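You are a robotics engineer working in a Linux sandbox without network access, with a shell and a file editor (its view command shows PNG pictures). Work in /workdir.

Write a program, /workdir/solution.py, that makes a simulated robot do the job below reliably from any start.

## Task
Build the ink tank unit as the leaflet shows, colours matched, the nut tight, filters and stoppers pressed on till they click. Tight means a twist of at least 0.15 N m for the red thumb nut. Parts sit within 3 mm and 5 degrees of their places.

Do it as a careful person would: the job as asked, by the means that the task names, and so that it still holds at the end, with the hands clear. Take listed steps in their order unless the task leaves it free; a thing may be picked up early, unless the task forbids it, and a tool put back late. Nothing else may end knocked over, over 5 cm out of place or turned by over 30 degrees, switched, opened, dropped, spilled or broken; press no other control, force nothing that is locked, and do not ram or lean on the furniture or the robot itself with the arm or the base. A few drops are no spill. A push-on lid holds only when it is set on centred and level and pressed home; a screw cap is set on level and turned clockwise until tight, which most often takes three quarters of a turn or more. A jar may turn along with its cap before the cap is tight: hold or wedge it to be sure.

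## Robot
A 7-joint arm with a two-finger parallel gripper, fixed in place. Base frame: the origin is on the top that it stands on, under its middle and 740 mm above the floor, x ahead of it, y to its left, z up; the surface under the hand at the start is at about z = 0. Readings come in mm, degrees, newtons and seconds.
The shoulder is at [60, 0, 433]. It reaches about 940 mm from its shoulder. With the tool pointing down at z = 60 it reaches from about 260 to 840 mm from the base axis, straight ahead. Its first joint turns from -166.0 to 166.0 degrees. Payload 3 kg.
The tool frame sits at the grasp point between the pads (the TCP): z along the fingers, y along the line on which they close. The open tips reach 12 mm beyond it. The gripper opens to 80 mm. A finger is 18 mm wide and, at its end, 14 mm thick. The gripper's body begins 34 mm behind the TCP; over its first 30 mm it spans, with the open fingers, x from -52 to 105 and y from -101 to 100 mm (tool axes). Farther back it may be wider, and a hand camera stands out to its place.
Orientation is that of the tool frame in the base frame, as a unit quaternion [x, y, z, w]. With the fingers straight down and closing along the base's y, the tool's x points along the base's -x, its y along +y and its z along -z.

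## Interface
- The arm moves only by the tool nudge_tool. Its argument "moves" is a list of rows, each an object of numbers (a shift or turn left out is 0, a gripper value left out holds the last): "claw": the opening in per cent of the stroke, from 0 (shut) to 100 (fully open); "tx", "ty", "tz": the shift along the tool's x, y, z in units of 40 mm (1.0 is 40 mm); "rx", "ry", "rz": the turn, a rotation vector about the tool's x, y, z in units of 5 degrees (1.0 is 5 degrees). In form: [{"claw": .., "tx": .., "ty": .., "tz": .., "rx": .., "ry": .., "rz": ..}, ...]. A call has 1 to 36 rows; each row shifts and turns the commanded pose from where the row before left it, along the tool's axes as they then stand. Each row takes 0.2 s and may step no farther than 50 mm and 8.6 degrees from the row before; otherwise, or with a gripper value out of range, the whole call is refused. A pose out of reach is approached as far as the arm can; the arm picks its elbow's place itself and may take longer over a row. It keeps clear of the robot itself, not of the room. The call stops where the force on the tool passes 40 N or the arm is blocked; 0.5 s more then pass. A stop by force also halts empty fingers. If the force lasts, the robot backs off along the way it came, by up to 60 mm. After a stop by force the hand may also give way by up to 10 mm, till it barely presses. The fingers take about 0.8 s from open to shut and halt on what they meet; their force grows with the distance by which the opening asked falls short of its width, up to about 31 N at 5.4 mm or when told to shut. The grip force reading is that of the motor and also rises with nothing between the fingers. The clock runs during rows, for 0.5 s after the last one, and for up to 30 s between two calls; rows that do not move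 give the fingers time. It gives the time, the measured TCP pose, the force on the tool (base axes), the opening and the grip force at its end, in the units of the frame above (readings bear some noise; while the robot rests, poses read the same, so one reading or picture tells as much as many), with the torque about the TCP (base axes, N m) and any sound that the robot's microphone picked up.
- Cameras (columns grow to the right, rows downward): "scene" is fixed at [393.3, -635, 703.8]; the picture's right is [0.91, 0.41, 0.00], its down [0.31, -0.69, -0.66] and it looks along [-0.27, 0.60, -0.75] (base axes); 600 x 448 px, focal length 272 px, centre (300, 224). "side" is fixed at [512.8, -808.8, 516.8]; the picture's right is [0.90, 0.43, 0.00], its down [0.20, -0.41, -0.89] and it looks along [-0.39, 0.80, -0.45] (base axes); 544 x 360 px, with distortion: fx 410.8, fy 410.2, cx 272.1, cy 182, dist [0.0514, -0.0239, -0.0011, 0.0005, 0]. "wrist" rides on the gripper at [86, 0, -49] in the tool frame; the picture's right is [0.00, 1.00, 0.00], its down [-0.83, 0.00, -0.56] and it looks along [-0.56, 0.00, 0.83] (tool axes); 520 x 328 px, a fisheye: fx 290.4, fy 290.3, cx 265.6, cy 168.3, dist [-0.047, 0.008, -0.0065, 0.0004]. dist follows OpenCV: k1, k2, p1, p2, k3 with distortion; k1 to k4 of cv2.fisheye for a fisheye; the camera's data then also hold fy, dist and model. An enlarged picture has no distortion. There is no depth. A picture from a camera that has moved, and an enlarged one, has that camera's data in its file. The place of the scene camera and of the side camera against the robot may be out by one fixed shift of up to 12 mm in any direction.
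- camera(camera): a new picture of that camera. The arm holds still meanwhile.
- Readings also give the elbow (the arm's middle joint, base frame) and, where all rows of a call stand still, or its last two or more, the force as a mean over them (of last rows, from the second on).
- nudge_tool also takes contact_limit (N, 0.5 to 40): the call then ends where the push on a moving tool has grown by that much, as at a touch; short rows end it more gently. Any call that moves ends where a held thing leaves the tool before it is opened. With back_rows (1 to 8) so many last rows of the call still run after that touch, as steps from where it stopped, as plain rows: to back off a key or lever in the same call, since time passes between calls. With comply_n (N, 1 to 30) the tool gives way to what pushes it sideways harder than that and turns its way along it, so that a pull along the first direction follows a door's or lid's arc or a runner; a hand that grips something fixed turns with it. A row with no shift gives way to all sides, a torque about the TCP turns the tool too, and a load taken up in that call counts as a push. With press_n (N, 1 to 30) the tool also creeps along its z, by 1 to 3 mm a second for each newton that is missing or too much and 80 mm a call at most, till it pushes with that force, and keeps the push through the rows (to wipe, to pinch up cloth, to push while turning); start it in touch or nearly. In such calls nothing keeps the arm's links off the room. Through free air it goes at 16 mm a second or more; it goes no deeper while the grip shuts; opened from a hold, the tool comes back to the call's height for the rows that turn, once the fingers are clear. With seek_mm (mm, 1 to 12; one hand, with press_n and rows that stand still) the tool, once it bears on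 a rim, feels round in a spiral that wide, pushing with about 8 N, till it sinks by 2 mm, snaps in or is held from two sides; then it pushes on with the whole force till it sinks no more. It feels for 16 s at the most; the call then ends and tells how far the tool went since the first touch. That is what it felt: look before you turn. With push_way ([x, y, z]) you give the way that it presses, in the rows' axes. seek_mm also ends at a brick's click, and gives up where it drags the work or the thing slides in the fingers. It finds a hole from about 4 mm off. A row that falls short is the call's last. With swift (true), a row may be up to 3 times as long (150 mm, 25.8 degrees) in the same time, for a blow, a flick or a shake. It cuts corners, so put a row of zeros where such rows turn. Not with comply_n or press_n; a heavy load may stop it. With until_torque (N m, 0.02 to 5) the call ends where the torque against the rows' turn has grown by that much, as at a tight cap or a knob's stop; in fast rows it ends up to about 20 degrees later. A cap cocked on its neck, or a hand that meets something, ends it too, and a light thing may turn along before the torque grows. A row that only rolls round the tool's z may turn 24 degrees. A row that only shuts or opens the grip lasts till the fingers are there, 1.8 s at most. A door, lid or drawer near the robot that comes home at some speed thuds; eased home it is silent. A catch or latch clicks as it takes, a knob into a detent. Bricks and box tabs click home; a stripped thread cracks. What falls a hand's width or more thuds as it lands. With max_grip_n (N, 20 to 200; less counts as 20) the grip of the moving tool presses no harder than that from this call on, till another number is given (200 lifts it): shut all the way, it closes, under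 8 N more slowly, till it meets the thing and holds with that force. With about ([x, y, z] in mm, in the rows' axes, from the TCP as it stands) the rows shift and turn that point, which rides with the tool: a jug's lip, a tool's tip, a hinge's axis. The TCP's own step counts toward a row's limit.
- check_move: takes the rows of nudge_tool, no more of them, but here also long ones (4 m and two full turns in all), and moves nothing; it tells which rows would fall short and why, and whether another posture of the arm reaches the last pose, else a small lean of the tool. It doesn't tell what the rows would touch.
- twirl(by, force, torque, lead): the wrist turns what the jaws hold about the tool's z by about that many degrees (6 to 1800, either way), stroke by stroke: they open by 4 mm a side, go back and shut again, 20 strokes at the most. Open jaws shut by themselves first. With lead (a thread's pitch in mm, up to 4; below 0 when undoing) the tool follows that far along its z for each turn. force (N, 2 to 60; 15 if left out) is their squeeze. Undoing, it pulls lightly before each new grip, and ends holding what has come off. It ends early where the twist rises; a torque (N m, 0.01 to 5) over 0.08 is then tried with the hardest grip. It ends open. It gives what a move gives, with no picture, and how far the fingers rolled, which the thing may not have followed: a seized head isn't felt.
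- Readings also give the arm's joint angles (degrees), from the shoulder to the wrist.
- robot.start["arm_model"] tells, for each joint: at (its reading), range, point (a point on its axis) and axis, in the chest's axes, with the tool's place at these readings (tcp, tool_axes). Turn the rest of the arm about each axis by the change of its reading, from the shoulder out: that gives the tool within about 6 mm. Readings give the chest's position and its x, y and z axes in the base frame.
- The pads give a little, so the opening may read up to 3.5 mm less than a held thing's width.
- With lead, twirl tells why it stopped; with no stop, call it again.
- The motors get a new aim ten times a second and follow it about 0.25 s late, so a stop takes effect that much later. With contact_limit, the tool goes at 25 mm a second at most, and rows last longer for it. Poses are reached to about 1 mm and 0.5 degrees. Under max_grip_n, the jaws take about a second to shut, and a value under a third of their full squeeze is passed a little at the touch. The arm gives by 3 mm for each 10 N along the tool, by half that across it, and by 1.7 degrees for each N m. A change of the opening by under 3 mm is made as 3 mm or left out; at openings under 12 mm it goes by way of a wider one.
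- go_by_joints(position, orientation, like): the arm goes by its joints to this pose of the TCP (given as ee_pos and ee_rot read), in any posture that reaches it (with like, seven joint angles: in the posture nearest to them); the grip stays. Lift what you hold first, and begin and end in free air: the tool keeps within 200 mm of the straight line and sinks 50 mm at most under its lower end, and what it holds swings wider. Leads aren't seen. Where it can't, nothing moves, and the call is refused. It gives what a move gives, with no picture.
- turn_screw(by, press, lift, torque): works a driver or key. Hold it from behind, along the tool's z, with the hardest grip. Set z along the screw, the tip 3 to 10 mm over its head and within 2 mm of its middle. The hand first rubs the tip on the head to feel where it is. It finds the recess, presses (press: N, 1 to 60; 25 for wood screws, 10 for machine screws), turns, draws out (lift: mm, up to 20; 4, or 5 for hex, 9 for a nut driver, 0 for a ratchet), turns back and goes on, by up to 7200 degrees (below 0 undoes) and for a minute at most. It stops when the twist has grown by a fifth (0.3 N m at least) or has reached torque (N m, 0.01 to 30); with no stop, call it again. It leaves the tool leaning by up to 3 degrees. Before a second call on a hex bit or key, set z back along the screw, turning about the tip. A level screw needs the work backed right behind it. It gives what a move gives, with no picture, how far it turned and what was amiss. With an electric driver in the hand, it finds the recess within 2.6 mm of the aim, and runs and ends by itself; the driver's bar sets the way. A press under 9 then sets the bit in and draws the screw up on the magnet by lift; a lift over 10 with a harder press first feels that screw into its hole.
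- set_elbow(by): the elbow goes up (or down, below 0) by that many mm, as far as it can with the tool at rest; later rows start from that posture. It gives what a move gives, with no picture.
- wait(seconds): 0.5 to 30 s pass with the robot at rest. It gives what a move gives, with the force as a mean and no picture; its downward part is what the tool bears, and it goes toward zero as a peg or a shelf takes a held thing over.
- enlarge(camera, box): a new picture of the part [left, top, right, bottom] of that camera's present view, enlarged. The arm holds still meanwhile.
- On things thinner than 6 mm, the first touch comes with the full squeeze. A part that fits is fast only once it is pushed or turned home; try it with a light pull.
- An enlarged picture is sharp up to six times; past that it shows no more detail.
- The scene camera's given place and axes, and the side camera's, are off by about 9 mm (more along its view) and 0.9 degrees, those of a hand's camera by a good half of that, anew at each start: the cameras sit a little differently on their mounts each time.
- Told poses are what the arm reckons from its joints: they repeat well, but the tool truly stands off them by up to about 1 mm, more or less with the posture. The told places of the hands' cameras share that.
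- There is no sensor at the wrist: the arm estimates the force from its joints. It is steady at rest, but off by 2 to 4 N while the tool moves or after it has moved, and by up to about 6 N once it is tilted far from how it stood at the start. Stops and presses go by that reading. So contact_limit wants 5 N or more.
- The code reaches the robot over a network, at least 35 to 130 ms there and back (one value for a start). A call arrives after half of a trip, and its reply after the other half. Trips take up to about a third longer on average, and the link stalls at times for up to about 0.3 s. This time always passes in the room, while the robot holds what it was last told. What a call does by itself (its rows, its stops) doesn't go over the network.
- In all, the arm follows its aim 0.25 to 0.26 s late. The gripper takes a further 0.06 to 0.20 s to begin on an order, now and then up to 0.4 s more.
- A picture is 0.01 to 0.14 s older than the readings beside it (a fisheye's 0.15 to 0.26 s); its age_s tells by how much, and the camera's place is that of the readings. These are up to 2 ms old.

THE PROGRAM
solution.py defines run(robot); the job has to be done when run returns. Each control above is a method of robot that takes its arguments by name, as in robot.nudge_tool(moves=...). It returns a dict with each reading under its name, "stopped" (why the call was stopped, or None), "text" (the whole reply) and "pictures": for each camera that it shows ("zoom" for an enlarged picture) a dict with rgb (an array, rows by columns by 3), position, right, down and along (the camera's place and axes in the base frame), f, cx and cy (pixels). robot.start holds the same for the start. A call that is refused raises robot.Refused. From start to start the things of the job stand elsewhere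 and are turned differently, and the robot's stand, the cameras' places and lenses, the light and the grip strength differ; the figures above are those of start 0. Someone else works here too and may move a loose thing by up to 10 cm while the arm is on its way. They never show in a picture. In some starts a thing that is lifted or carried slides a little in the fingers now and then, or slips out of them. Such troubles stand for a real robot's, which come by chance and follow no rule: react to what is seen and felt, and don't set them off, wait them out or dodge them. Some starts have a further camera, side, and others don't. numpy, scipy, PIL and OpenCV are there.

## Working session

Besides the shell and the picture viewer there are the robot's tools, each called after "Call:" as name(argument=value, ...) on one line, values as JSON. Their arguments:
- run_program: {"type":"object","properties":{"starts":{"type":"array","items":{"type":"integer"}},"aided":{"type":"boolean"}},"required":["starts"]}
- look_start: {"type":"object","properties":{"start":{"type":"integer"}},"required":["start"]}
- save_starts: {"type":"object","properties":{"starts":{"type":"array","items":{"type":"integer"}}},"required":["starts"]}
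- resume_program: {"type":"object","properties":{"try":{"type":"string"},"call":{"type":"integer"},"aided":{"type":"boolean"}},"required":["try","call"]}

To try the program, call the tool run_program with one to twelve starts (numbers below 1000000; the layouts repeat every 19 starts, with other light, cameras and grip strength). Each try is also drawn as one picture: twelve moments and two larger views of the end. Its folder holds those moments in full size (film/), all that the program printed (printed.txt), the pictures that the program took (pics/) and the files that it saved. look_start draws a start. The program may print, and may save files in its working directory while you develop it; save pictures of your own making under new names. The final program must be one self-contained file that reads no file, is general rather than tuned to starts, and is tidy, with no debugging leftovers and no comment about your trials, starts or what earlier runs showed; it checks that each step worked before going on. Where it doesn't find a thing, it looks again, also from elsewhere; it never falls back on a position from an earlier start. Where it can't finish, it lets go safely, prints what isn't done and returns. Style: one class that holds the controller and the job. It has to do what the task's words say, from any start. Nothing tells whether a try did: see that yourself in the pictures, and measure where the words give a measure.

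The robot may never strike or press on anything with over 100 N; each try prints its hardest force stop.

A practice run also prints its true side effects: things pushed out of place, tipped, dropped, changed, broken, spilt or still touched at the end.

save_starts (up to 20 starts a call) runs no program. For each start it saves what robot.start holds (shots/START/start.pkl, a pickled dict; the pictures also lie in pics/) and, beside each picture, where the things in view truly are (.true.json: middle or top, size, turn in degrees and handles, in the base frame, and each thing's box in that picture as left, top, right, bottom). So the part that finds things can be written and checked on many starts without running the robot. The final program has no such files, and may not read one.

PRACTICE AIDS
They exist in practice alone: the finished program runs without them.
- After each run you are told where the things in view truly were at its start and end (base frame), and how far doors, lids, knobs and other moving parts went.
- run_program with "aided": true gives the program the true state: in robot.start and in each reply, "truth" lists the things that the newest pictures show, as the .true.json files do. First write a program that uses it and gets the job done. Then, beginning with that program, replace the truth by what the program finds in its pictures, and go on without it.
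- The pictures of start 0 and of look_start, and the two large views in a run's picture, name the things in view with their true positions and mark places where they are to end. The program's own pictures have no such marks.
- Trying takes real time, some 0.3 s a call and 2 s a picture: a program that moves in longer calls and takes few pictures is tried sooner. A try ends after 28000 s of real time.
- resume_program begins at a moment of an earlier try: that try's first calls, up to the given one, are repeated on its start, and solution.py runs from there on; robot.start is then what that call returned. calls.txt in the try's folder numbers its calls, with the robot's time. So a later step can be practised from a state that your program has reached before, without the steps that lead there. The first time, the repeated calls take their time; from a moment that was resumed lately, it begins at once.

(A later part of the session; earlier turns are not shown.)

```bash
cd /workdir && cat src/e_sight* src/f_find*
```

```text
    # ------------------------------------------------------------------ sight

    def misfit(self):
        """The move, in the tool's frame, from where the hand's camera is said to be to where it was found to be."""
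        return pose(self.camera[:3, 3] + self.mount[:3], self.mount[3:]) @ pose(-self.camera[:3, 3])

    def settle_eye(self, view):
        """Places a view's camera by what is known of its mount."""
        view.eye = view.tool @ self.misfit() @ np.linalg.inv(view.tool) @ view.told
        return view

    @staticmethod
    def middle(thing, frame=None):
        return carry(thing.pose if frame is None else frame, (0, 0, MIDDLE[thing.kind]))

    def riders(self, thing):
        """The parts that move with a thing: for the holder, all that sit in the unit."""
        return [part for part in self.things.values() if thing is self.holder and part.begun and part is not self.held]

    def place(self, thing, frame, doubt=None):
        """Notes where a thing is, and how far out that may be."""
        for part in self.riders(thing):
            part.pose = frame @ np.linalg.inv(thing.pose) @ part.pose
        thing.pose, thing.doubt = frame, thing.doubt if doubt is None else doubt

    def members(self, thing, frame, screens):
        """A thing at a pose and the parts that sit fast on it, each with its offset and the boxes that may hide it."""
        group = [(thing, np.eye(4))] + [(part, np.linalg.inv(thing.pose) @ part.pose) for part in self.riders(thing)]
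        blocks = {part.name: self.solids(part.kind, frame @ offset, min(part.doubt, 2)) for part, offset in group if len(group) > 1}
        return [(part, offset, screens + [block for name in blocks if name != part.name for block in blocks[name]])
                for part, offset in group if part is thing or part.seated]

    def contour(self, view, thing, frame, spacing):
        """A thing's whole outline, with that of the parts on it."""
        if self.riders(thing):
            return self.seen_outline(view, self.members(thing, frame, []), frame, spacing)
        return outline(view, thing, frame, spacing)

    @staticmethod
    def seen_outline(view, members, frame, spacing, shift=(0, 0)):
        """The part of some joined things' outline that lies in the picture and behind nothing."""
        found = []
        for thing, offset, screens in members:
            contour = outline(view, thing, frame @ offset, spacing)
            contour.pixels = contour.pixels + shift
            seen = in_picture(view, contour.pixels)
            seen[seen] = ~hidden(view.eye[:3, 3], contour.places[seen], screens + view.hand)
            found.append({key: value[seen] for key, value in vars(contour).items()})
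        return SimpleNamespace(**{key: np.concatenate([part[key] for part in found]) for key in found[0]})

    def fit(self, thing, guess, views, search, spread=None, axes=None, slop=0.5, mount=None):
        """Fits a thing's outline to the edges in the views, starting up to `search` off.

        `spread` tells how far it may shift and turn from the guess along `axes`, and `slop` how far each picture
        may be off. With `mount`, a mean and an information matrix, the camera's mount is fitted as well.
        Gives the pose, the share of the outline that was found, the evidence for it and the new `mount`.
        """
        middle, grain = self.middle(thing, guess), GRAIN[thing.kind]
        members = self.members(thing, guess, self.obstacles(thing, *self.riders(thing)))
        axes = pose(middle) if axes is None else axes
        tilt = 20 if thing.kind in TURNED else 0.1 if thing.kind in ("holder", "leaflet") else 1
        spread = (20, 20, 0.5 if thing is self.holder else 4, tilt, tilt, 20) if spread is None else spread
        shown, scales, shifts = [], [], []
        for view in views:
            scale = view.f / np.linalg.norm(middle - view.eye[:3, 3])
            contour = self.seen_outline(view, members, guess, min(8 / scale, 1.2 * grain))
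            if len(contour.tones) >= 12:
                steps = np.arange(-(2 * search // grain), 2 * search // grain + 1) * grain / 2
                grid = np.array(list(product(steps, steps)))
                agreement = contrasts(view, contour, grid * scale, max(1.2, grain / 2 * scale))
                shown.append(view)
                scales.append(scale)
                shifts.append(grid[np.argmax(agreement - 0.03 * np.linalg.norm(grid, axis=1) / max(search, 1))])
        state = np.concatenate([np.zeros(6), self.mount, np.ravel(shifts)])
        mean, prior = np.zeros(len(state)), np.diag(np.concatenate([spread, np.ones(6), np.full(2 * len(shown), slop)]) ** -2.0)
        mean[6:12], prior[6:12, 6:12] = (self.mount, 1e12 * np.eye(6)) if mount is None else mount
        frame = guess
        for reach in grain * np.array((1.2, 1.0, 0.8, 0.6, 0.45, 0.3, 0.2, 0.2)):
            normal, pull, hits = prior.copy(), prior @ (mean - state), np.zeros(0)
            for index, (view, scale) in enumerate(zip(shown, scales)):
                own = slice(12 + 2 * index, 14 + 2 * index)
                contour = self.seen_outline(view, members, frame, min(6 / scale, 1.2 * grain), state[own] * scale)
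                if not len(contour.tones):
                    continue
                misses, strengths = edges(view, contour, max(2.0, reach * scale))
                rays = contour.places - view.eye[:3, 3]
                depths = (rays @ view.eye[:3, 2])[:, None]
                sideways = contour.normals @ view.eye[:3, :2].T
                slopes = view.f / depths * (sideways - np.sum(sideways * rays, 1, keepdims=True) / depths * view.eye[:3, 2])
                rows = np.zeros((len(rays), len(state)))
                rows[:, 0:3] = slopes @ axes[:3, :3]
                rows[:, 3:6] = np.radians(np.cross(contour.places - carry(axes, state[:3]), slopes) @ axes[:3, :3])
                rows[:, 6:9] = -slopes @ view.tool[:3, :3]
                rows[:, 9:12] = -np.radians(np.cross(rays, slopes) @ view.tool[:3, :3])
                rows[:, own] = contour.normals * scale
                weights = strengths / (1 + (misses / max(0.6, reach * scale / 3)) ** 2) / (1 + (0.3 * scale) ** 2)
                normal += rows.T @ (rows * weights[:, None])
                pull += rows.T @ (misses * weights)
                hits = np.append(hits, strengths * np.exp(-0.5 * (misses / max(0.8, 0.12 * grain * scale)) ** 2))
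            state += np.linalg.solve(normal, pull)
            frame = axes @ pose(state[:3], state[3:6]) @ np.linalg.inv(axes) @ guess
            if mount is not None:
                self.mount = state[6:12].copy()
                shown = [self.settle_eye(view) for view in shown]
        if thing.kind in TURNED:
            frame = pose(self.middle(thing, frame) - middle) @ swung(guess, guess[:3, 2], frame[:3, 2], middle)
        share = hits.sum() / (len(hits) + 4) - 0.02 * np.sum((state[12:] / slop) ** 2) / max(2 * len(shown), 1)
        return SimpleNamespace(pose=frame, share=share, evidence=(share - 0.4) * np.sqrt(len(hits)), views=len(shown),
                               mount=(state[6:12], np.linalg.inv(np.linalg.inv(normal)[6:12, 6:12])))

    @staticmethod
    def attitudes(kind, fallen, floor):
        """The poses in which a thing may rest on a floor, with its middle over the origin."""
        lying, step = (0, 90, 0), YAW_STEP.get(kind, 20)
        if kind == "nut":
            rests = [((0, 0, 0), 7.5, 1)] + [(lying, 12, 180)] * fallen
        elif kind in TURNED:
            rests = [(lying, 8, 360), ((0, 0, 0), MIDDLE[kind], 1), ((0, 180, 0), TURNED[kind][-1][2] - MIDDLE[kind], 1)]
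        elif kind == "tank":
            sides = [((0, way, 0), TANK_HALF[0], 360) for way in (90, -90)] + [((way, 0, 0), TANK_HALF[1], 360) for way in (90, -90)]
            rests = [((0, 0, 0), MIDDLE[kind], 360)] + sides * fallen
        elif kind == "bar":
            rests = [((0, 0, 0), WOOD_TOP - 1, 180)] + [((0, 0, 0), BAR_HALF[2], 180)] * fallen
        else:
            rests = [((0, 0, 0), MIDDLE[kind] - floor, 360)]
        return [pose((0, 0, height + floor), (0, 0, yaw)) @ pose(turn=turn) @ pose((0, 0, -MIDDLE[kind]))
                for turn, height, span in rests for yaw in range(0, span, step)]

    def guesses(self, thing, view, near, radius, fallen):
        """Poses on the floor within a radius of a place at which the thing's outline agrees with the view, each with how well."""
        grain, screens, found = GRAIN[thing.kind], self.obstacles(thing, *self.riders(thing)) + view.hand, []
        eye, size = view.eye[:3, 3], np.array(view.logs.shape[1::-1])
        attitudes = self.attitudes(thing.kind, fallen, max(near[2], TRAY_FLOOR / 2))
        anchor, shifted = np.array((0, 0, MIDDLE[thing.kind])), thing is self.holder and thing.pose is not None
        if shifted:
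            attitudes, radius = [turn for turn in attitudes if turn[:3, 0] @ thing.pose[:3, 0] > 0.7], min(radius, 130)
        elif thing.kind in ANCHOR:
            anchor = np.array(ANCHOR[thing.kind])
        height = carry(attitudes[0], anchor)[2]
        scale = view.f / np.linalg.norm(on_plane(view, view.centre, height) - eye)
        pixels = np.array(list(product(*(np.arange(2, end - 2, max(1.5, grain * scale)) for end in size))))
        logs = view.logs[pixels[:, 1].astype(int), pixels[:, 0].astype(int)]
        likely = toned(logs, thing.colour) > 0.15 if thing.colour in HUES else np.abs(chroma(logs)) < 0.3
        if shifted or thing.kind == "tank" and radius < 50:
            likely[:] = True
        if thing.colour not in HUES and thing.kind != "leaflet" and radius >= 50:
            span, sift, least = {"tank": (50, cv2.MORPH_GRADIENT, 0.3),
                                 "bar": (24, cv2.MORPH_TOPHAT, 0.2)}.get(thing.kind, (30, cv2.MORPH_BLACKHAT, 0.1))
            relief = cv2.morphologyEx(toned(view.logs, "white"), sift, np.ones((int(scale * span) | 1,) * 2, np.uint8))
            likely &= relief[pixels[:, 1].astype(int), pixels[:, 0].astype(int)] > least
        spots = on_plane(view, pixels, height)
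        likely &= np.linalg.norm(spots[:, :2] - near[:2], axis=1) < radius
        likely[likely] = ~hidden(eye, spots[likely], screens)
        pixels, spots = pixels[likely], spots[likely]
        cells = np.round((spots[:, :2] - near[:2]) / (60 * grain ** 0.3)) @ (1, 1000)
        for cell in set(cells):
            some, best = cells == cell, []
            for attitude in attitudes:
                placed = carry(attitude, anchor)
                frame = pose(on_plane(view, pixels[some].mean(axis=0), placed[2]) - placed) @ attitude
                contour = self.contour(view, thing, frame, 2 * grain)
                agreement = contrasts(view, contour, pixels[some] - pixels[some].mean(axis=0), max(1.2, 0.8 * grain * scale))
                top = np.argmax(agreement)
                best.append((agreement[top], pose(on_plane(view, pixels[some][top], placed[2]) - placed) @ attitude))
            found += sorted(best, key=lambda guess: -guess[0])[:12]
        return found

    def polished(self, thing, view, guess):
        """A guess, turned and shifted a little on its floor to where it agrees best with the view."""
        middle, grain = self.middle(thing, guess), GRAIN[thing.kind]
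        pixel, depth = project(view, middle)
        step = grain / 2 * view.f / depth
        shifts = step * np.array(list(product(range(-6, 7), repeat=2)))
        frames = [pose(middle, (0, 0, yaw)) @ pose(-middle) @ guess for yaw in np.linspace(-1, 1, 5) * YAW_STEP.get(thing.kind, 20)]
        agreement = np.array([contrasts(view, self.contour(view, thing, frame, grain), shifts, max(1.2, step)) for frame in frames])
        turn, shift = np.unravel_index(agreement.argmax(), agreement.shape)
        return pose(on_plane(view, pixel + shifts[shift], middle[2]) - middle) @ frames[turn]

    def possible(self, thing, frames):
        """Which poses of a thing are on its seat, or keep out of the stand and of the things whose places are sure."""
        if thing.kind not in ENTRY:
            return [True] * len(frames)
        unsure = [other for other in self.things.values() if other.doubt > (1 if other.colour == "black" else 4)]
        middle, half = self.solids(thing.kind, np.eye(4))[-1 if thing.kind == "stopper" else 0]
        boxes = self.obstacles(thing, *unsure, *self.trays * (thing.kind == "tank"))
        gaps = box_gaps(np.reshape(frames, (-1, 1, 4, 4)) @ middle, half[None], boxes, 1.0)
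        return [gap > -8 or thing.tries > 0 and self.over_seat(thing, frame) is not None for gap, frame in zip(gaps, frames)]

    def sightings(self, thing, views, near, radius, fallen=False, tries=9, slop=1.0):
        """Fits of a thing that is sought in the views within a radius of a place on a floor, the best first.

        A thing that may have fallen may also lie on its side or lean on something.
        """
        guesses = [(*guess, view) for view in views for guess in self.guesses(thing, view, near, radius, fallen)]
        guesses.sort(key=lambda guess: -guess[0])
        tried, fits, size = [], [], 8 * GRAIN[thing.kind]
        for _, guess, view in compress(guesses, self.possible(thing, [guess[1] for guess in guesses])):
            beside = [other for other in tried if np.linalg.norm(self.middle(thing, guess) - self.middle(thing, other)) < size]
            alike = [np.linalg.norm(turn_of(np.linalg.inv(guess) @ other)) < 35 for other in beside]
            if len(tried) < tries and not any(alike) and (len(beside) < 3 or radius < 50):
                tried.append(guess)
                fits.append(self.fit(thing, self.polished(thing, view, guess), views, 5 + 2 * slop, slop=slop))
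        if self.riders(thing):
            fits.append(self.fit(thing, thing.pose, views, 8, slop=slop))
        if fits and thing.kind == "tank":
            for step in (90, 180):
                fits += [self.fit(thing, frame, views, 5, slop=slop) for frame in spun(best_of(fits).pose, step)]
        if fallen and thing.kind in ("tank", "bar") and len(views) > 1:
            spread = (15, 15, 15, 1 if thing.kind == "bar" else 10, 10, 10)
            for fit in sorted(fits, key=lambda fit: -fit.evidence)[:4]:
                for _ in range(2):
                    fit = self.fit(thing, fit.pose, views, 5, spread, fit.pose @ pose((0, 0, MIDDLE[thing.kind])), slop)
                fit.evidence -= 1.0
                fits.append(fit)
        for view in views:
            view.blurred.clear()
        fits = compress(fits, self.possible(thing, [fit.pose for fit in fits]))
        return sorted((fit for fit in fits if fit.views), key=lambda fit: -fit.evidence)

    def find_trays(self, views):
        """Finds the trays by laying the plan of their rim over a chart of all thin wooden things in the views."""
        corner, chart = self.holder.pose[:2, 3] - 720, np.zeros((480, 480), np.float32)
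        spots = np.dstack([*np.meshgrid(*(corner[:, None] + 3 * np.arange(480))), np.full(chart.shape, RIM_TOP)])
        for view in views:
            wood = cv2.morphologyEx(toned(view.logs, "wood"), cv2.MORPH_TOPHAT, np.ones((15, 15), np.uint8))
            wood = cv2.dilate(wood.clip(max=0.06), np.ones((3, 3), np.uint8))
            chart = np.maximum(chart, cv2.remap(wood, project(view, spots)[0].astype(np.float32), None, cv2.INTER_LINEAR))
        rim = (np.array(TRAY_HALF) - TRAY_RIM / 2) * ((1, 1), (1, -1), (-1, -1), (-1, 1))
        scores, yaws, places = 0.0, 0, []
        for yaw in range(180):
            loop = (rim @ pose(turn=(0, 0, yaw))[:2, :2].T / 3 + 72).round().astype(np.int32)
            match = cv2.matchTemplate(chart, cv2.polylines(np.zeros((145, 145), np.float32), [loop], True, 1), cv2.TM_CCORR)
            scores, yaws = np.maximum(scores, match), np.where(match > scores, yaw, yaws)
        for tray in self.trays:
            row, column = np.unravel_index(scores.argmax(), scores.shape)
            places.append(spun(pose((*spots[row + 72, column + 72, :2], 0), (0, 0, yaws[row, column])), 180))
            scores[max(row - 70, 0):row + 70, max(column - 70, 0):column + 70] = 0
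            tray.pose = None
        pairs = [[best_of(self.fit(tray, frame, views, 3, (5, 5, 0.1, 0.02, 0.02, 2), slop=1.0) for frame in frames)
                  for tray, frames in zip(self.trays, order)] for order in (places, places[::-1])]
        for tray, fit in zip(self.trays, max(pairs, key=lambda pair: pair[0].evidence + pair[1].evidence)):
            if fit.share < SEEN:
                raise RuntimeError(f"I don't find the {tray.name}")
            self.place(tray, raised(fit.pose, -fit.pose[2, 3]), 1.0)
            if tray.home is None or np.linalg.norm((tray.pose - tray.home)[:3, 3]) > TRAY_PLAY + 10:
                tray.home = tray.pose

    # ------------------------------------------------------------------ finding things

    def go_high(self, azimuth):
        """Takes the hand high over the table, close to the robot. Tells whether it got there."""
        joints, costs = self.postures((pose(turn=(0, 0, azimuth)) @ hand_pose((380, 0, 390), 0, 14))[None], self.obstacles())
        return costs[0] < np.inf and self.travel(joints[0])

    def mount_by_fingers(self):
        """What a picture of the fingers tells of the camera's mount, or None if they can't be made out."""
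        self.set_opening(SIGHT_GAP)
        view = self.look(carry(self.tool, (0, 0, PAD_Z)), 115)
        self.set_opening(80)
        view.hand = []

        def fit_from(mount, search):
            self.mount = np.array(mount, float)
            return self.fit(SimpleNamespace(kind="fingers", colour=None), view.tool, [self.settle_eye(view)], search,
                            spread=(0.2, 0.1, 0.3, 0.1, 0.1, 0.1), axes=view.tool, slop=0.1,
                            mount=(np.zeros(6), np.diag(np.repeat((8, 0.5), 3) ** -2.0)))

        fits = [fit_from((x, 0, z, 0, 0, 0), 18) for x, z in product(range(-18, 19, 3), range(-24, 25, 8))]
        best = best_of(fit_from(fit.mount[0], 3) for fit in sorted(fits, key=lambda fit: -fit.evidence)[:8])
        self.mount = best.mount[0] * (best.share > SEEN)
        return best.mount if best.share > SEEN else None

    def get_bearings(self):
        """Finds the holder and the leaflet, and learns from close looks at the holder how the camera is mounted."""
        holder, first, views, mount = self.holder, heading(self.tool[:3, 3]), [], None
        for azimuth in [first] + sorted(range(-140, 141, 35), key=lambda angle: abs(angle) + 0.5 * abs(angle - first)):
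            if not (self.go_high(azimuth) and (mount := mount or self.mount_by_fingers())):
                continue
            views.append(self.look(carry(self.tool @ self.camera, (0, 0, 500)), 2000))
            if holder.pose is None:
                self.take_best(holder, self.sightings(holder, views[-1:], np.zeros(3), 1000, tries=3))
            if holder.pose is not None and len(views) > 2:
                self.take_best(self.leaflet, self.sightings(self.leaflet, views, holder.pose[:3, 3], 350, tries=4))
            if self.leaflet.pose is not None:
                break
        else:
            raise RuntimeError("I don't find the holder and the leaflet")
        views = []
        for distance, slant in ((330, 20), (300, 34), (300, 34), (260, 44), (240, 24)):
            if self.face(self.middle(holder), distance, [(slant, 0)], views, [holder], holder.pose[:3, 1]):
                views.append(self.look(self.middle(holder), 270))
                level = raised(holder.pose, TABLE - holder.pose[2, 3])
                fit = self.fit(holder, level, views, 8, slop=0.5, mount=mount)
                if fit.share > SEEN:
                    self.place(holder, fit.pose, 0.5)
                else:
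                    self.mount = mount[0]
                    views = [self.settle_eye(view) for view in views[:-1]]

    def take_best(self, thing, fits):
        """Notes the best of the fits as the thing's rough place, if it is good enough."""
        if fits and fits[0].share > SEEN:
            self.place(thing, fits[0].pose, 4.0)

    def sweep(self, spots, towards=None):
        """Pictures from above of wide patches of the table."""
        return [self.look(spot, 430) for spot in spots if self.face(spot, 430, [(20, 0), (5, 0)], towards=towards)]

    def sweep_table(self, towards=None):
        patches = ((-400, -170), (-400, 90), (-130, 130), (-130, -170), (130, -170), (130, 130), (400, 90), (400, -170))
        return self.sweep(carry(self.holder.pose, [(x, y, 10) for x, y in patches]), towards)

    def survey(self):
        """Finds roughly where all the parts lie, and what ground they lie on."""
        views, doubtful = self.sweep_table(), []
        self.find_trays(views)
        for thing in self.things.values():
            if thing.pose is None:
                fits = self.sightings(thing, views, self.holder.pose[:3, 3], 750, tries=45 if thing.colour == "black" else 12)
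                if fits and fits[0].share > SEEN + 0.12 and fits[0].evidence > 3:
                    self.place(thing, fits[0].pose, 4.0)
                else:
                    doubtful.append((thing, fits))
        for thing, fits in doubtful:
            if not self.follow_up(thing, fits, []):
                self.search(thing, self.holder.pose[:3, 3])
        places = [self.middle(thing) for thing in self.things.values()]
        places += list(corners(self.floors()[1:]))
        places += list(carry(self.leaflet.pose, [(side * LEAFLET_WIDTH / 2, 0, 0) for side in (-1, 1)]))
        self.known_ground, self.holder.home = cv2.convexHull(np.array(places, np.float32)[:, :2].copy()), self.holder.pose

    def rested(self, thing, frame):
        """A fitted pose, set down on the floor that it nearly touches; a turned part's y axis is made level."""
        middle, least = self.middle(thing, frame), {"bar": 0.025, "tank": 0.05}.get(thing.kind, 0.1)
        if thing.kind in TURNED and abs(frame[2, 2]) < 0.98:
            slope = np.degrees(np.arccos(np.clip(frame[2, 2], -1, 1)))
            frame = pose(middle, (0, 0, heading(frame[:3, 2]))) @ pose(turn=(0, slope, 0)) @ pose((0, 0, -MIDDLE[thing.kind]))
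        frame = swung(frame, frame[:3, :3] @ np.where(np.abs(frame[2, :3]) > least, frame[2, :3], 0), (0, 0, 1), middle)
        lowest = corners(self.solids(thing.kind, frame))[:, 2].min()
        return raised(frame, self.floor_at(middle) - lowest) if lowest < self.floor_at(middle) + 3 else frame

    def settled(self, thing, frame, views, search=3):
        """Fits a thing anew as it rests, free only to shift and turn on the floor."""
        return self.fit(thing, self.rested(thing, frame), views, search, spread=(5, 5, 0.02, 0.02, 0.02, 10))

    def examine(self, thing):
        """Looks closely, from two sides, for a thing where it is thought to be. Tells whether it is there."""
        (distance, span), near, views = CLOSE_UP[thing.kind], self.middle(thing), []
        lowest = corners(self.solids(thing.kind, thing.pose))[:, 2].min()
        ground = np.append(near[:2], lowest if lowest > WOOD_TOP + 5 else 0)
        for _ in range(3):
            if not self.face(near, distance, [(34, 0), (14, 20), (20, 0)], views, [thing, *self.riders(thing)]):
                break
            views.append(self.look(near, span))
            if len(views) > 1:
                fits = self.sightings(thing, views, ground, 60 if thing is self.holder else 25, fallen=True, slop=0.6)
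                if fits and fits[0].share > SEEN + 0.2 * (thing.kind == "bar") and fits[0].views > 1:
                    self.place(thing, self.settled(thing, fits[0].pose, views).pose, 0.5)
                    self.watch_trays(views)
                    return True
                if not fits or fits[0].share < SEEN - 0.15:
                    break
        thing.doubt = 5.0
        return False

    def follow_up(self, thing, fits, empty):
        """Examines the best of the fits, but for the places that proved empty. Tells whether it found the thing."""
        count, before = len(empty), thing.pose
        for fit in fits:
            spot = self.middle(thing, fit.pose)
            if fit.share > SEEN - 0.12 and len(empty) < count + 3 and all(np.linalg.norm(spot - other) > 20 for other in empty):
                self.place(thing, fit.pose, 5.0)
                if self.examine(thing):
                    return True
                empty.append(spot)
        self.place(thing, before)
        return False

    def search(self, thing, near):
        """Finds a thing round about a place, else anywhere on the table or on the unit."""
        ground = np.append(near[:2], 0)
        tops = [np.append(self.holder.pose[:2, 3], top) for top in (BAY_RIM, BAY_FLOOR + TANK_HEIGHT + 3) if thing is not self.holder]
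        for rounds in (((False, 0), (False, 120), (True, 240)), ((True, 0), (True, 120))):
            empty = []
            for wide, towards in rounds:
                towards = pose(turn=(0, 0, towards))[:3, 0]
                views = self.sweep_table(towards) if wide else self.sweep([ground], towards)
                fits = self.sightings(thing, views, ground, 1000, fallen=True, tries=45 if thing.colour == "black" else 15)
                fits += [fit for top in tops for fit in self.sightings(thing, views, top, 120, fallen=True, tries=4)]
                if self.follow_up(thing, sorted(fits, key=lambda fit: -fit.evidence), empty):
                    return
        raise RuntimeError(f"I don't find the {thing.name}")

    def locate(self, thing):
        """Finds a thing exactly: where it was last seen, or else wherever it has got to."""
        if not self.examine(thing):
            self.search(thing, self.middle(thing))

    def watch_trays(self, views):
        """Renews where the trays stand from close views, and finds them anew if one has gone from its place."""
        for tray in self.trays:
            fit = self.fit(tray, tray.pose, views, 5, (2, 2, 0.1, 0.02, 0.02, 0.3))
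            if fit.share > SEEN + 0.1:
                self.place(tray, raised(fit.pose, -fit.pose[2, 3]))
            elif fit.evidence < -2.5:
                self.find_trays(self.sweep_table())
                return

    def watch_tanks(self, near):
        """Follows up any loose tank near a place that no longer stands where it stood."""
        loose = [thing for thing in self.things.values() if thing.kind == "tank" and not thing.seated
                 and thing.pose is not None and 1 < np.linalg.norm(self.middle(thing) - near) < 280]
        view = self.look(near, 2000) if loose else None
        for thing in loose:
            fit = self.fit(thing, thing.pose, [view], 5, slop=1.0)
            if fit.views and fit.evidence < -0.5:
                self.locate(thing)
```

```bash
cd /workdir && cat src/g_plan*
```

```text
    # ------------------------------------------------------------------ planning

    def ways_down(self, tools, boxes, opening, rise, closed=None, load=(), spare=0.0, back=raised):
        """For tool poses that are come at from `rise` back, as a rule above: the joints there, and a cost (inf: barred)."""
        joints, costs = np.zeros((len(tools), 7)), np.full(len(tools), np.inf)
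        gaps = np.where(self.clearance(tools, self.floors(), opening, closed, most=1.0) > 0, 8.0, 0.0)
        for lift in [height for height in (0, 4, 10, 20, 40, 70) if height < rise] + [rise]:
            free = gaps > 0
            gaps[free] = np.minimum(gaps[free], self.clearance(
                back(tools[free], lift), boxes, opening, None if lift else closed, load, most=8.0) - spare)
        free = np.flatnonzero(gaps > 0)
        if len(free):
            joints[free], costs[free] = self.postures(tools[free], boxes, back(tools[free], rise))
            costs[free] += 6 / (gaps[free] + 1)
        return joints, costs

    def holds(self, kind, frame):
        """How the pads may close on a thing.

        Each hold has the direction, the thing's width that way, good places for the pads' middle,
        points of which they must cover one, and a cost.
        """
        if kind == "holder":
            width, heights = NUT_HANDLE if self.things["thumb nut"].begun else STUD_HANDLE
            walls = [(side * x, y, BAY_RIM + 1.5) for x in WALL_X for y in (6, 13) for side in (1, -1)]
            return [(frame[:3, 0], 3.5, walls, np.subtract(walls, (0, 0, 3)), 0)] + [
                (turn[:3, 1], width, on_axis(heights), on_axis((97, 103)), 4) for turn in spun(frame, 15)[:12]]
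        if kind in ("tray", "rack"):
            rims = [np.array([np.insert([share, 1], axis, side) for side in (-1, 1) for share in np.linspace(-0.8, 0.8, 9)])
                    * (*np.subtract(TRAY_HALF, TRAY_RIM / 2), RIM_TOP + 1) for axis in (0, 1)]
            return [(frame[:3, axis], TRAY_RIM, rim, rim, 0) for axis, rim in enumerate(rims)]
        along = on_axis(GRIP_AT[kind])
        if kind == "tank":
            core = list(product((-12, 0, 12), (-17, -8, 0, 8, 17), range(11, 72, 5)))
            return [(frame[:3, axis], 2 * TANK_HALF[axis], along, core, 0) for axis in (1, 0)]
        if kind == "bar":
            return [(frame[:3, axis], 2 * BAR_HALF[axis], along, list(product((-9, 0, 9), (-2, 2), (-2, 2))), 0) for axis in (1, 2)]
        (radius, foot, top, _, _), length = max(TURNED[kind]), TURNED[kind][-1][2]
        widest, ends = on_axis(np.linspace(foot + 1.5, top - 1.5, 6)), ring(min(TURNED[kind])[0] - 1.2, length / 2)
        if abs(frame[2, 2]) > 0.8:
            return [(turn[:3, 1], 2 * radius, along, widest, 0) for turn in spun(frame, 15)[:12]]
        return [(frame[:3, 1], 2 * radius, along, widest, 0),
                (frame[:3, 2], length, [(0, y, length / 2) for y in (0, -4, 4)], ends, 3)]

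    def grasps(self, kind, frame, awkward=0):
        """Ways to take a part at a pose: the tool's pose, the part's pose in the shut hand, widths and a cost.

        The pads may meet it askew or rolled; as they shut they square it up, unless it is a turned part that lies.
        Awkward grasps go farther in that, and the most awkward ones take it anywhere, even with the pads' edges.
        """
        floor, rolls = self.floor_at(frame[:3, 3]), (0, -10, 10, -20, 20)
        lying = bool(kind in TURNED and abs(frame[2, 2]) <= 0.8)
        if awkward:
            skews = list(product(range(-44, 45, 11) if lying else (0, -10, 10), rolls))
        else:
            skews = [(0, roll) for roll in rolls[:5 if kind == "bar" else 3 if lying else 1]] + [(-18, 0), (18, 0)] * lying
        found = []
        for normal, width, places, spots, penalty in self.holds(kind, frame):
            if abs(normal[2]) > 0.4:
                continue
            places = carry(frame, places)
            if awkward > 1:
                start, step = (carry(frame, (0, 0, 45)), 10) if kind == "tank" else (places[0], 4)
                places = [start + step * (way * unit(np.cross(normal, (0, 0, 1))) + (0, 0, up))
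                          for way in (0, -1, 1, -2, 2, -3, 3) for up in range(3 + (kind == "tank"))]
            for side, pitch, (skew, roll) in product((90, -90), PITCHES, skews):
                hand = hand_pose((0, 0, 0), heading(normal) + side + skew, pitch, roll)
                span = width + 0.2 * (abs(skew) + abs(roll) * (kind not in TURNED))
                lowest = carry(hand, corners(self.hand_boxes(span + SLACK)[-6:]))[:, 2].min()
                closing = normal if lying else hand[:3, 1] * np.sign(hand[:3, 1] @ normal)
                square = swung(np.eye(4), normal, closing, (0, 0, 0))
                for rank, place in enumerate(places):
                    tool = hand.copy()
                    tool[:3, 3], square[:3, 3] = place - PAD_Z * hand[:3, 2], place - square[:3, :3] @ place
                    rise = max(0.0, floor + 1.0 - lowest - tool[2, 3])
                    tool[2, 3] += rise
                    grip = np.linalg.solve(tool, square @ frame)
                    if kind in ("nut", "bar") and grip[2, 2] > 0:
                        grip = grip @ pose((0, 0, 2 * MIDDLE[kind]), (180, 0, 0))
                    bites = np.min(PAD_HALF - np.abs(carry(grip, spots) - (0, 0, PAD_Z))[:, ::2], axis=1)
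                    bite = np.sort(bites)[-1 - min(abs(skew) // 11, 3) * lying]
                    if bite > (1.5 if awkward > 1 else 2.5):
                        cost = penalty + rank / len(places) + abs(pitch) / 25 + abs(skew) / 5 + abs(roll) / 3 + rise / 8 + 20 / bite ** 2
                        found.append(SimpleNamespace(tool=tool, grip=grip, width=width, span=span, opening=span + SLACK, cost=cost))
        return [self.snug(kind, grasp) for grasp in found] if awkward > 1 and lying else found

    @staticmethod
    def snug(kind, grasp):
        """A grasp of a turned part, with the fingers opened only just round what lies between them."""
        skin = carry(grasp.grip, skin_of(kind))
        between = skin[(np.abs(skin[:, 0]) < PAD_HALF[0] + 1.5) & (skin[:, 2] < FINGER_TIP + 1.5), 1]
        centring = pose((0, (between.min() + between.max()) / 2, 0))
        grasp.tool, grasp.grip = grasp.tool @ centring, np.linalg.solve(centring, grasp.grip)
        grasp.span = np.ceil(np.ptp(between))
        grasp.opening = grasp.span + 3
        return grasp

    def takes(self, thing, grasps):
        """Those of the grasps that the arm can make, cheapest first."""
        boxes, own = self.obstacles(thing), self.solids(thing.kind, thing.pose)
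        if thing is self.holder:
            del own[1]  # the bays, which the fingers may enter
        for opening, width in {(grasp.opening, grasp.width) for grasp in grasps}:
            alike = [grasp for grasp in grasps if (grasp.opening, grasp.width) == (opening, width)]
            tools = np.array([grasp.tool for grasp in alike])
            joints, costs = self.ways_down(tools, boxes, opening, APPROACH, closed=width)
            barred = costs == np.inf
            joints[barred], costs[barred] = self.ways_down(tools[barred], boxes, opening, APPROACH, closed=width, back=backed)
            costs[self.clearance(tools, own, opening, most=2.0) < 0.8] = np.inf
            for grasp, above, cost, slanting in zip(alike, joints, costs, barred):
                repeats = sum(np.abs(grasp.tool[:3, :3] - tool[:3, :3]).max() < 0.2 for tool in thing.failed)
                grasp.joints, grasp.cost = above, grasp.cost + cost + 5 * repeats + 3 * slanting
                grasp.start = (backed if slanting else raised)(grasp.tool, APPROACH) if cost < np.inf else None
        return self.distinct(thing, [grasp for grasp in grasps if grasp.cost < np.inf])

    @staticmethod
    def distinct(thing, grasps):
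        """The grasps, cheapest first, and only one of those that hold the part alike."""
        found = {}
        for grasp in sorted(grasps, key=lambda grasp: grasp.cost):
            key = grasp.grip[:3, 2 * (thing.kind in TURNED):] * (20, 20, 20, 1)[2 * (thing.kind in TURNED):]
            found.setdefault(tuple(np.round(key).astype(int).ravel()), grasp)
        return list(found.values())

    def seat(self, thing):
        """The pose that a part has in the finished unit."""
        top = BAY_FLOOR + TANK_HEIGHT
        if thing.kind in PORT_Y:
            sunk = TANK_HEIGHT + PORT_HEIGHT - ENTRY[thing.kind]
            return self.things[f"{thing.colour} tank"].pose @ pose((0, PORT_Y[thing.kind], sunk))
        return self.holder.pose @ pose({"tank": (BAY_X.get(thing.colour, 0), 0, BAY_FLOOR),
                                        "bar": (0, 0, top + BAR_HALF[2]),
                                        "nut": (0, 0, top + 2 * BAR_HALF[2])}[thing.kind])

    @staticmethod
    def fit_grip(kind, grip):
        """Whether a part that lies so in the hand can be set into the unit."""
        if kind in ("tank", "bar"):
            return abs(grip[1, 1]) > 0.99 and lean_of(grip) < (47 if kind == "tank" else 25)
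        return abs(grip[1, 2]) < 0.1 and lean_of(grip) < (3 if kind == "nut" else 55)

    def twirl_costs(self, joints):
        """Costs of postures for turning the nut, which rolls the fifth and the last joint forward."""
        return np.abs(joints[:, 6] - self.limits[6].mean() + 70) / 20 + np.maximum(joints[:, 4] - 60, 0) / 5

    def setting(self, thing, grip, width, spare=0.4):
        """The cheapest way to set a part, held so, into the unit: its turn on its seat, the joints above and a cost."""
        spins = spun(np.eye(4), {"tank": 360, "bar": 180, "nut": 20}.get(thing.kind, 10))
        joints, costs = self.ways_down(self.seat(thing) @ spins @ np.linalg.inv(grip), self.obstacles(thing),
                                       width + RELEASE, HOVER[thing.kind], closed=width - 2, spare=spare)
        if thing.kind == "nut":
            costs += self.twirl_costs(joints)
        return SimpleNamespace(spin=spins[costs.argmin()], joints=joints[costs.argmin()], cost=costs.min())

    def direct_take(self, thing):
        """The best grasp with which the part can go straight into the unit, or None."""
        best, least, floor = None, np.inf, np.inf
        grasps = [grasp for grasp in self.grasps(thing.kind, thing.pose) if self.fit_grip(thing.kind, grasp.grip)]
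        for take in self.takes(thing, grasps)[:40]:
            if take.cost + min(floor, 8) - 2 < least:
                cost = self.setting(thing, take.grip, take.width).cost
                floor = min(floor, cost)
                if take.cost + cost < least:
                    best, least = take, take.cost + cost
        return best

    def free_spots(self, thing):
        """Clear places on the table or in a tray, between the things that were found there."""
        radius = {"bar": 105, "tank": 42}.get(thing.kind, 32)
        spots = np.array([spot for spot in carry(self.holder.pose, list(product(range(-520, 521, 40), range(-280, 281, 40), [0])))
                          if cv2.pointPolygonTest(self.known_ground, (spot[0], spot[1]), True) > 25])
        frames = np.array([[pose(spot + (0, 0, 61))] for spot in spots])
        boxes = self.obstacles(thing) + self.solids("holder", self.holder.home)
        gaps = box_gaps(frames, np.array([(radius, radius, 60.0)]), boxes, most=50.0)
        chosen = []
        for index in np.argsort(np.linalg.norm(spots - self.middle(thing), axis=1) / 20 - gaps):
            if gaps[index] > -70 * (thing.kind == "bar") and all(np.linalg.norm(spots[index] - spot) > 70 for spot in chosen):
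                chosen.append(spots[index])
        if not chosen:
            raise RuntimeError(f"I find no clear place for the {thing.name}")
        return chosen[:12]

    def resting_poses(self, thing):
        """Sets of poses on clear places for a part, the best set first: upright, lying if it rolls, and as it lay.

        Each pose has a cost, which is low where the part can be taken so as to set it in, or else to stand it up.
        """
        spots, boxes, up = self.free_spots(thing), self.obstacles(thing), np.abs(thing.pose[2, :3]).argmax()
        flat = swung(thing.pose, thing.pose[:3, up] * thing.pose[2, up], (0, 0, 1), (0, 0, 0))
        for attitude in [np.eye(4)] + [pose(turn=(0, 90, 0))] * (thing.kind in TURNED) + [flat]:
            frame = pose(-self.middle(thing, attitude)) @ attitude
            frame = raised(frame, -corners(self.solids(thing.kind, frame))[:, 2].min())
            goals = np.array([turn @ frame for spot in spots for turn in spun(pose((*spot[:2], self.floor_at(spot))), 20)])
            grasps = self.distinct(thing, [grasp for grasp in self.grasps(thing.kind, goals[0]) if lean_of(grasp.grip) < 55])
            grasps = [grasp for grasp in grasps if self.clearance(grasp.tool, self.floors(), grasp.opening, most=1.0)[0] > 0]
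            fit = [grasp for grasp in grasps if self.fit_grip(thing.kind, grasp.grip)]
            good = (grasp for grasp in fit[:20] if self.setting(thing, grasp.grip, grasp.width).cost < np.inf)
            costs = np.full(len(goals), 30.0)
            for grasp in list(islice(good, 3)) or (fit + grasps)[:1]:
                tools = goals @ np.linalg.inv(goals[0]) @ grasp.tool
                costs = np.minimum(costs, self.ways_down(tools, boxes, grasp.opening, APPROACH)[1])
            yield goals, costs + np.linalg.norm(goals[:, :2, 3] - self.middle(thing)[:2], axis=1) / 150

    def laying(self, thing, grip, width, goals, costs):
        """The cheapest way to put a part, held so, down at one of the goals: the tool's pose, the joints above, a cost.

        Where the hand needs the room, the part is let go a little tilted, or just off the floor if it is to lie.
        """
        if thing.kind in TURNED:
            grip = grip @ pose(turn=(0, 0, heading(grip[2])))
        load, boxes, lying = self.solids(thing.kind, grip, 3.0), self.obstacles(thing), bool(abs(goals[0][2, 2]) < 0.9)
        fingers = [(frame, half + 0.5) for frame, half in self.hand_boxes(width + SLACK)[-6:]]
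        outermost = corners(self.solids(thing.kind, grip) + fingers * lying).T
        floors = goals[:, 2, 3] + (goals[:, 2, :3] @ corners(self.solids(thing.kind, np.eye(4))).T).min(axis=1)
        tilts = (6, 9, 12, 15) + (22, 30) * lying
        for limit, tilt in product((25, np.inf), [0] + [way * tilt for tilt in tilts for way in (1, -1)]):
            tools = goals @ np.linalg.inv(grip) @ pose(turn=(0, tilt, 0))
            tools[:, 2, 3] = floors - (tools[:, 2, :3] @ outermost).min(axis=1)
            some = np.flatnonzero((tools[:, 2, 2] < -0.55) & (costs < limit))
            joints, extra = self.ways_down(tools[some], boxes, width + SLACK, APPROACH, load=load)
            extra += costs[some] + abs(tilt) / 2
            if extra.min(initial=np.inf) < np.inf:
                return SimpleNamespace(tool=tools[some[extra.argmin()]], joints=joints[extra.argmin()], cost=extra.min())
        return None

    def roundabout_take(self, thing, awkward):
        """A grasp with which the part can be put down again so that it is better to take, or None."""
        takes, best, least = {}, None, np.inf
        for take in self.takes(thing, self.grasps(thing.kind, thing.pose, awkward)):
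            takes.setdefault(tuple(np.round(20 * take.grip[:3, 2]).astype(int)), take)
        for goals, costs in self.resting_poses(thing) if takes else []:
            for take in takes.values():
                laying = take.cost + 6 < least and self.laying(thing, take.grip, take.width, goals, costs)
                if laying and take.cost + laying.cost < least:
                    best, least = take, take.cost + laying.cost
            if best:
                break
        return best

    def cargo(self, carrier):
        """The parts that lie on a tray or sit in the unit."""
        return self.riders(carrier) + [part for part in self.things.values() if carrier.colour == "wood" and part.kind in ENTRY
                                       and on_tray(carrier.pose, self.middle(part))]

    def ease(self, thing):
        """A measure of how many ways there are to take a part, and how good they are."""
        return sum(take.cost ** -2 for take in self.takes(thing, self.grasps(thing.kind, thing.pose, 2)))

    def tray_shifts(self, thing):
        """Small shifts of a tray that would give the hand more room at a part on it or beside it, the best first."""
        found, start, least = [], thing.pose, 2 * self.ease(thing)
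        for tray, turn in product(self.trays, spun(np.eye(4), 30)):
            before, cargo = tray.pose, self.cargo(tray)
            way = tray.home[:3, 3] + TRAY_PLAY * turn[:3, 0] - before[:3, 3]
            steps = np.array([pose(share * way) for share in np.linspace(0, 1, 21)])
            shift = steps[np.argmin(np.append(self.clear_steps(tray, steps), False)) - 1]
            if on_tray(before, self.middle(thing), 40) and np.linalg.norm(shift[:3, 3]) > 15:
                tray.pose, thing.pose = shift @ before, shift @ start if any(part is thing for part in cargo) else start
                found.append((self.ease(thing), tray, shift[:3, 3]))
                tray.pose, thing.pose = before, start
        return [option[1:] for option in sorted(found, key=lambda option: -option[0]) if option[0] > least]

    def clear_steps(self, thing, steps):
        """After which of some moves, the first of them none, the unit or a tray is clear of the things round it."""
        frames, halves = (np.array(column) for column in zip(*self.solids(thing.kind, thing.pose)[:4]))
        gaps = box_gaps(steps[:, None] @ frames, halves, self.obstacles(thing, *self.cargo(thing)))
        return gaps > min(gaps[0], 0) - 4

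    def way_up(self):
        """Tool poses that take the hand and its load up from where they are, round anything that overhangs them."""
        boxes, load, plans = self.obstacles(), self.load(), []
        least = min(self.clearance(self.tool, boxes, self.gap, load=load)[0] - 0.5, 2.0)
        for lift, far, angle in [(16, 0, 0)] + list(product((16, 2), (15, 25, 50, 75, 110), range(0, 360, 30))):
            aside = pose(turn=(0, 0, angle))[:3, 0] * far + (0, 0, 16)
            shifts = np.vstack([np.linspace((0, 0, lift), aside, 8), np.linspace(aside, aside + (0, 0, 110), 12)])
            gap = self.clearance(np.array([pose(shift) for shift in shifts]) @ self.tool, boxes, self.gap, load=load).min()
            if any(gap <= plan[0] for plan in plans):
                continue
            stations = [pose(shift) @ self.tool for shift in [(0, 0, lift), aside] * (far > 0) + [aside + (0, 0, APPROACH - 16)]]
            rows = [row for start, end in zip([self.tool] + stations, stations) for row in self.rows(end, 10.0, start=start)]
            if "fall short" not in self.robot.check_move(moves=rows)["text"]:
                plans.append((gap, stations))
                if gap > least:
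                    break
        return plans[-1][1] if plans else []
```

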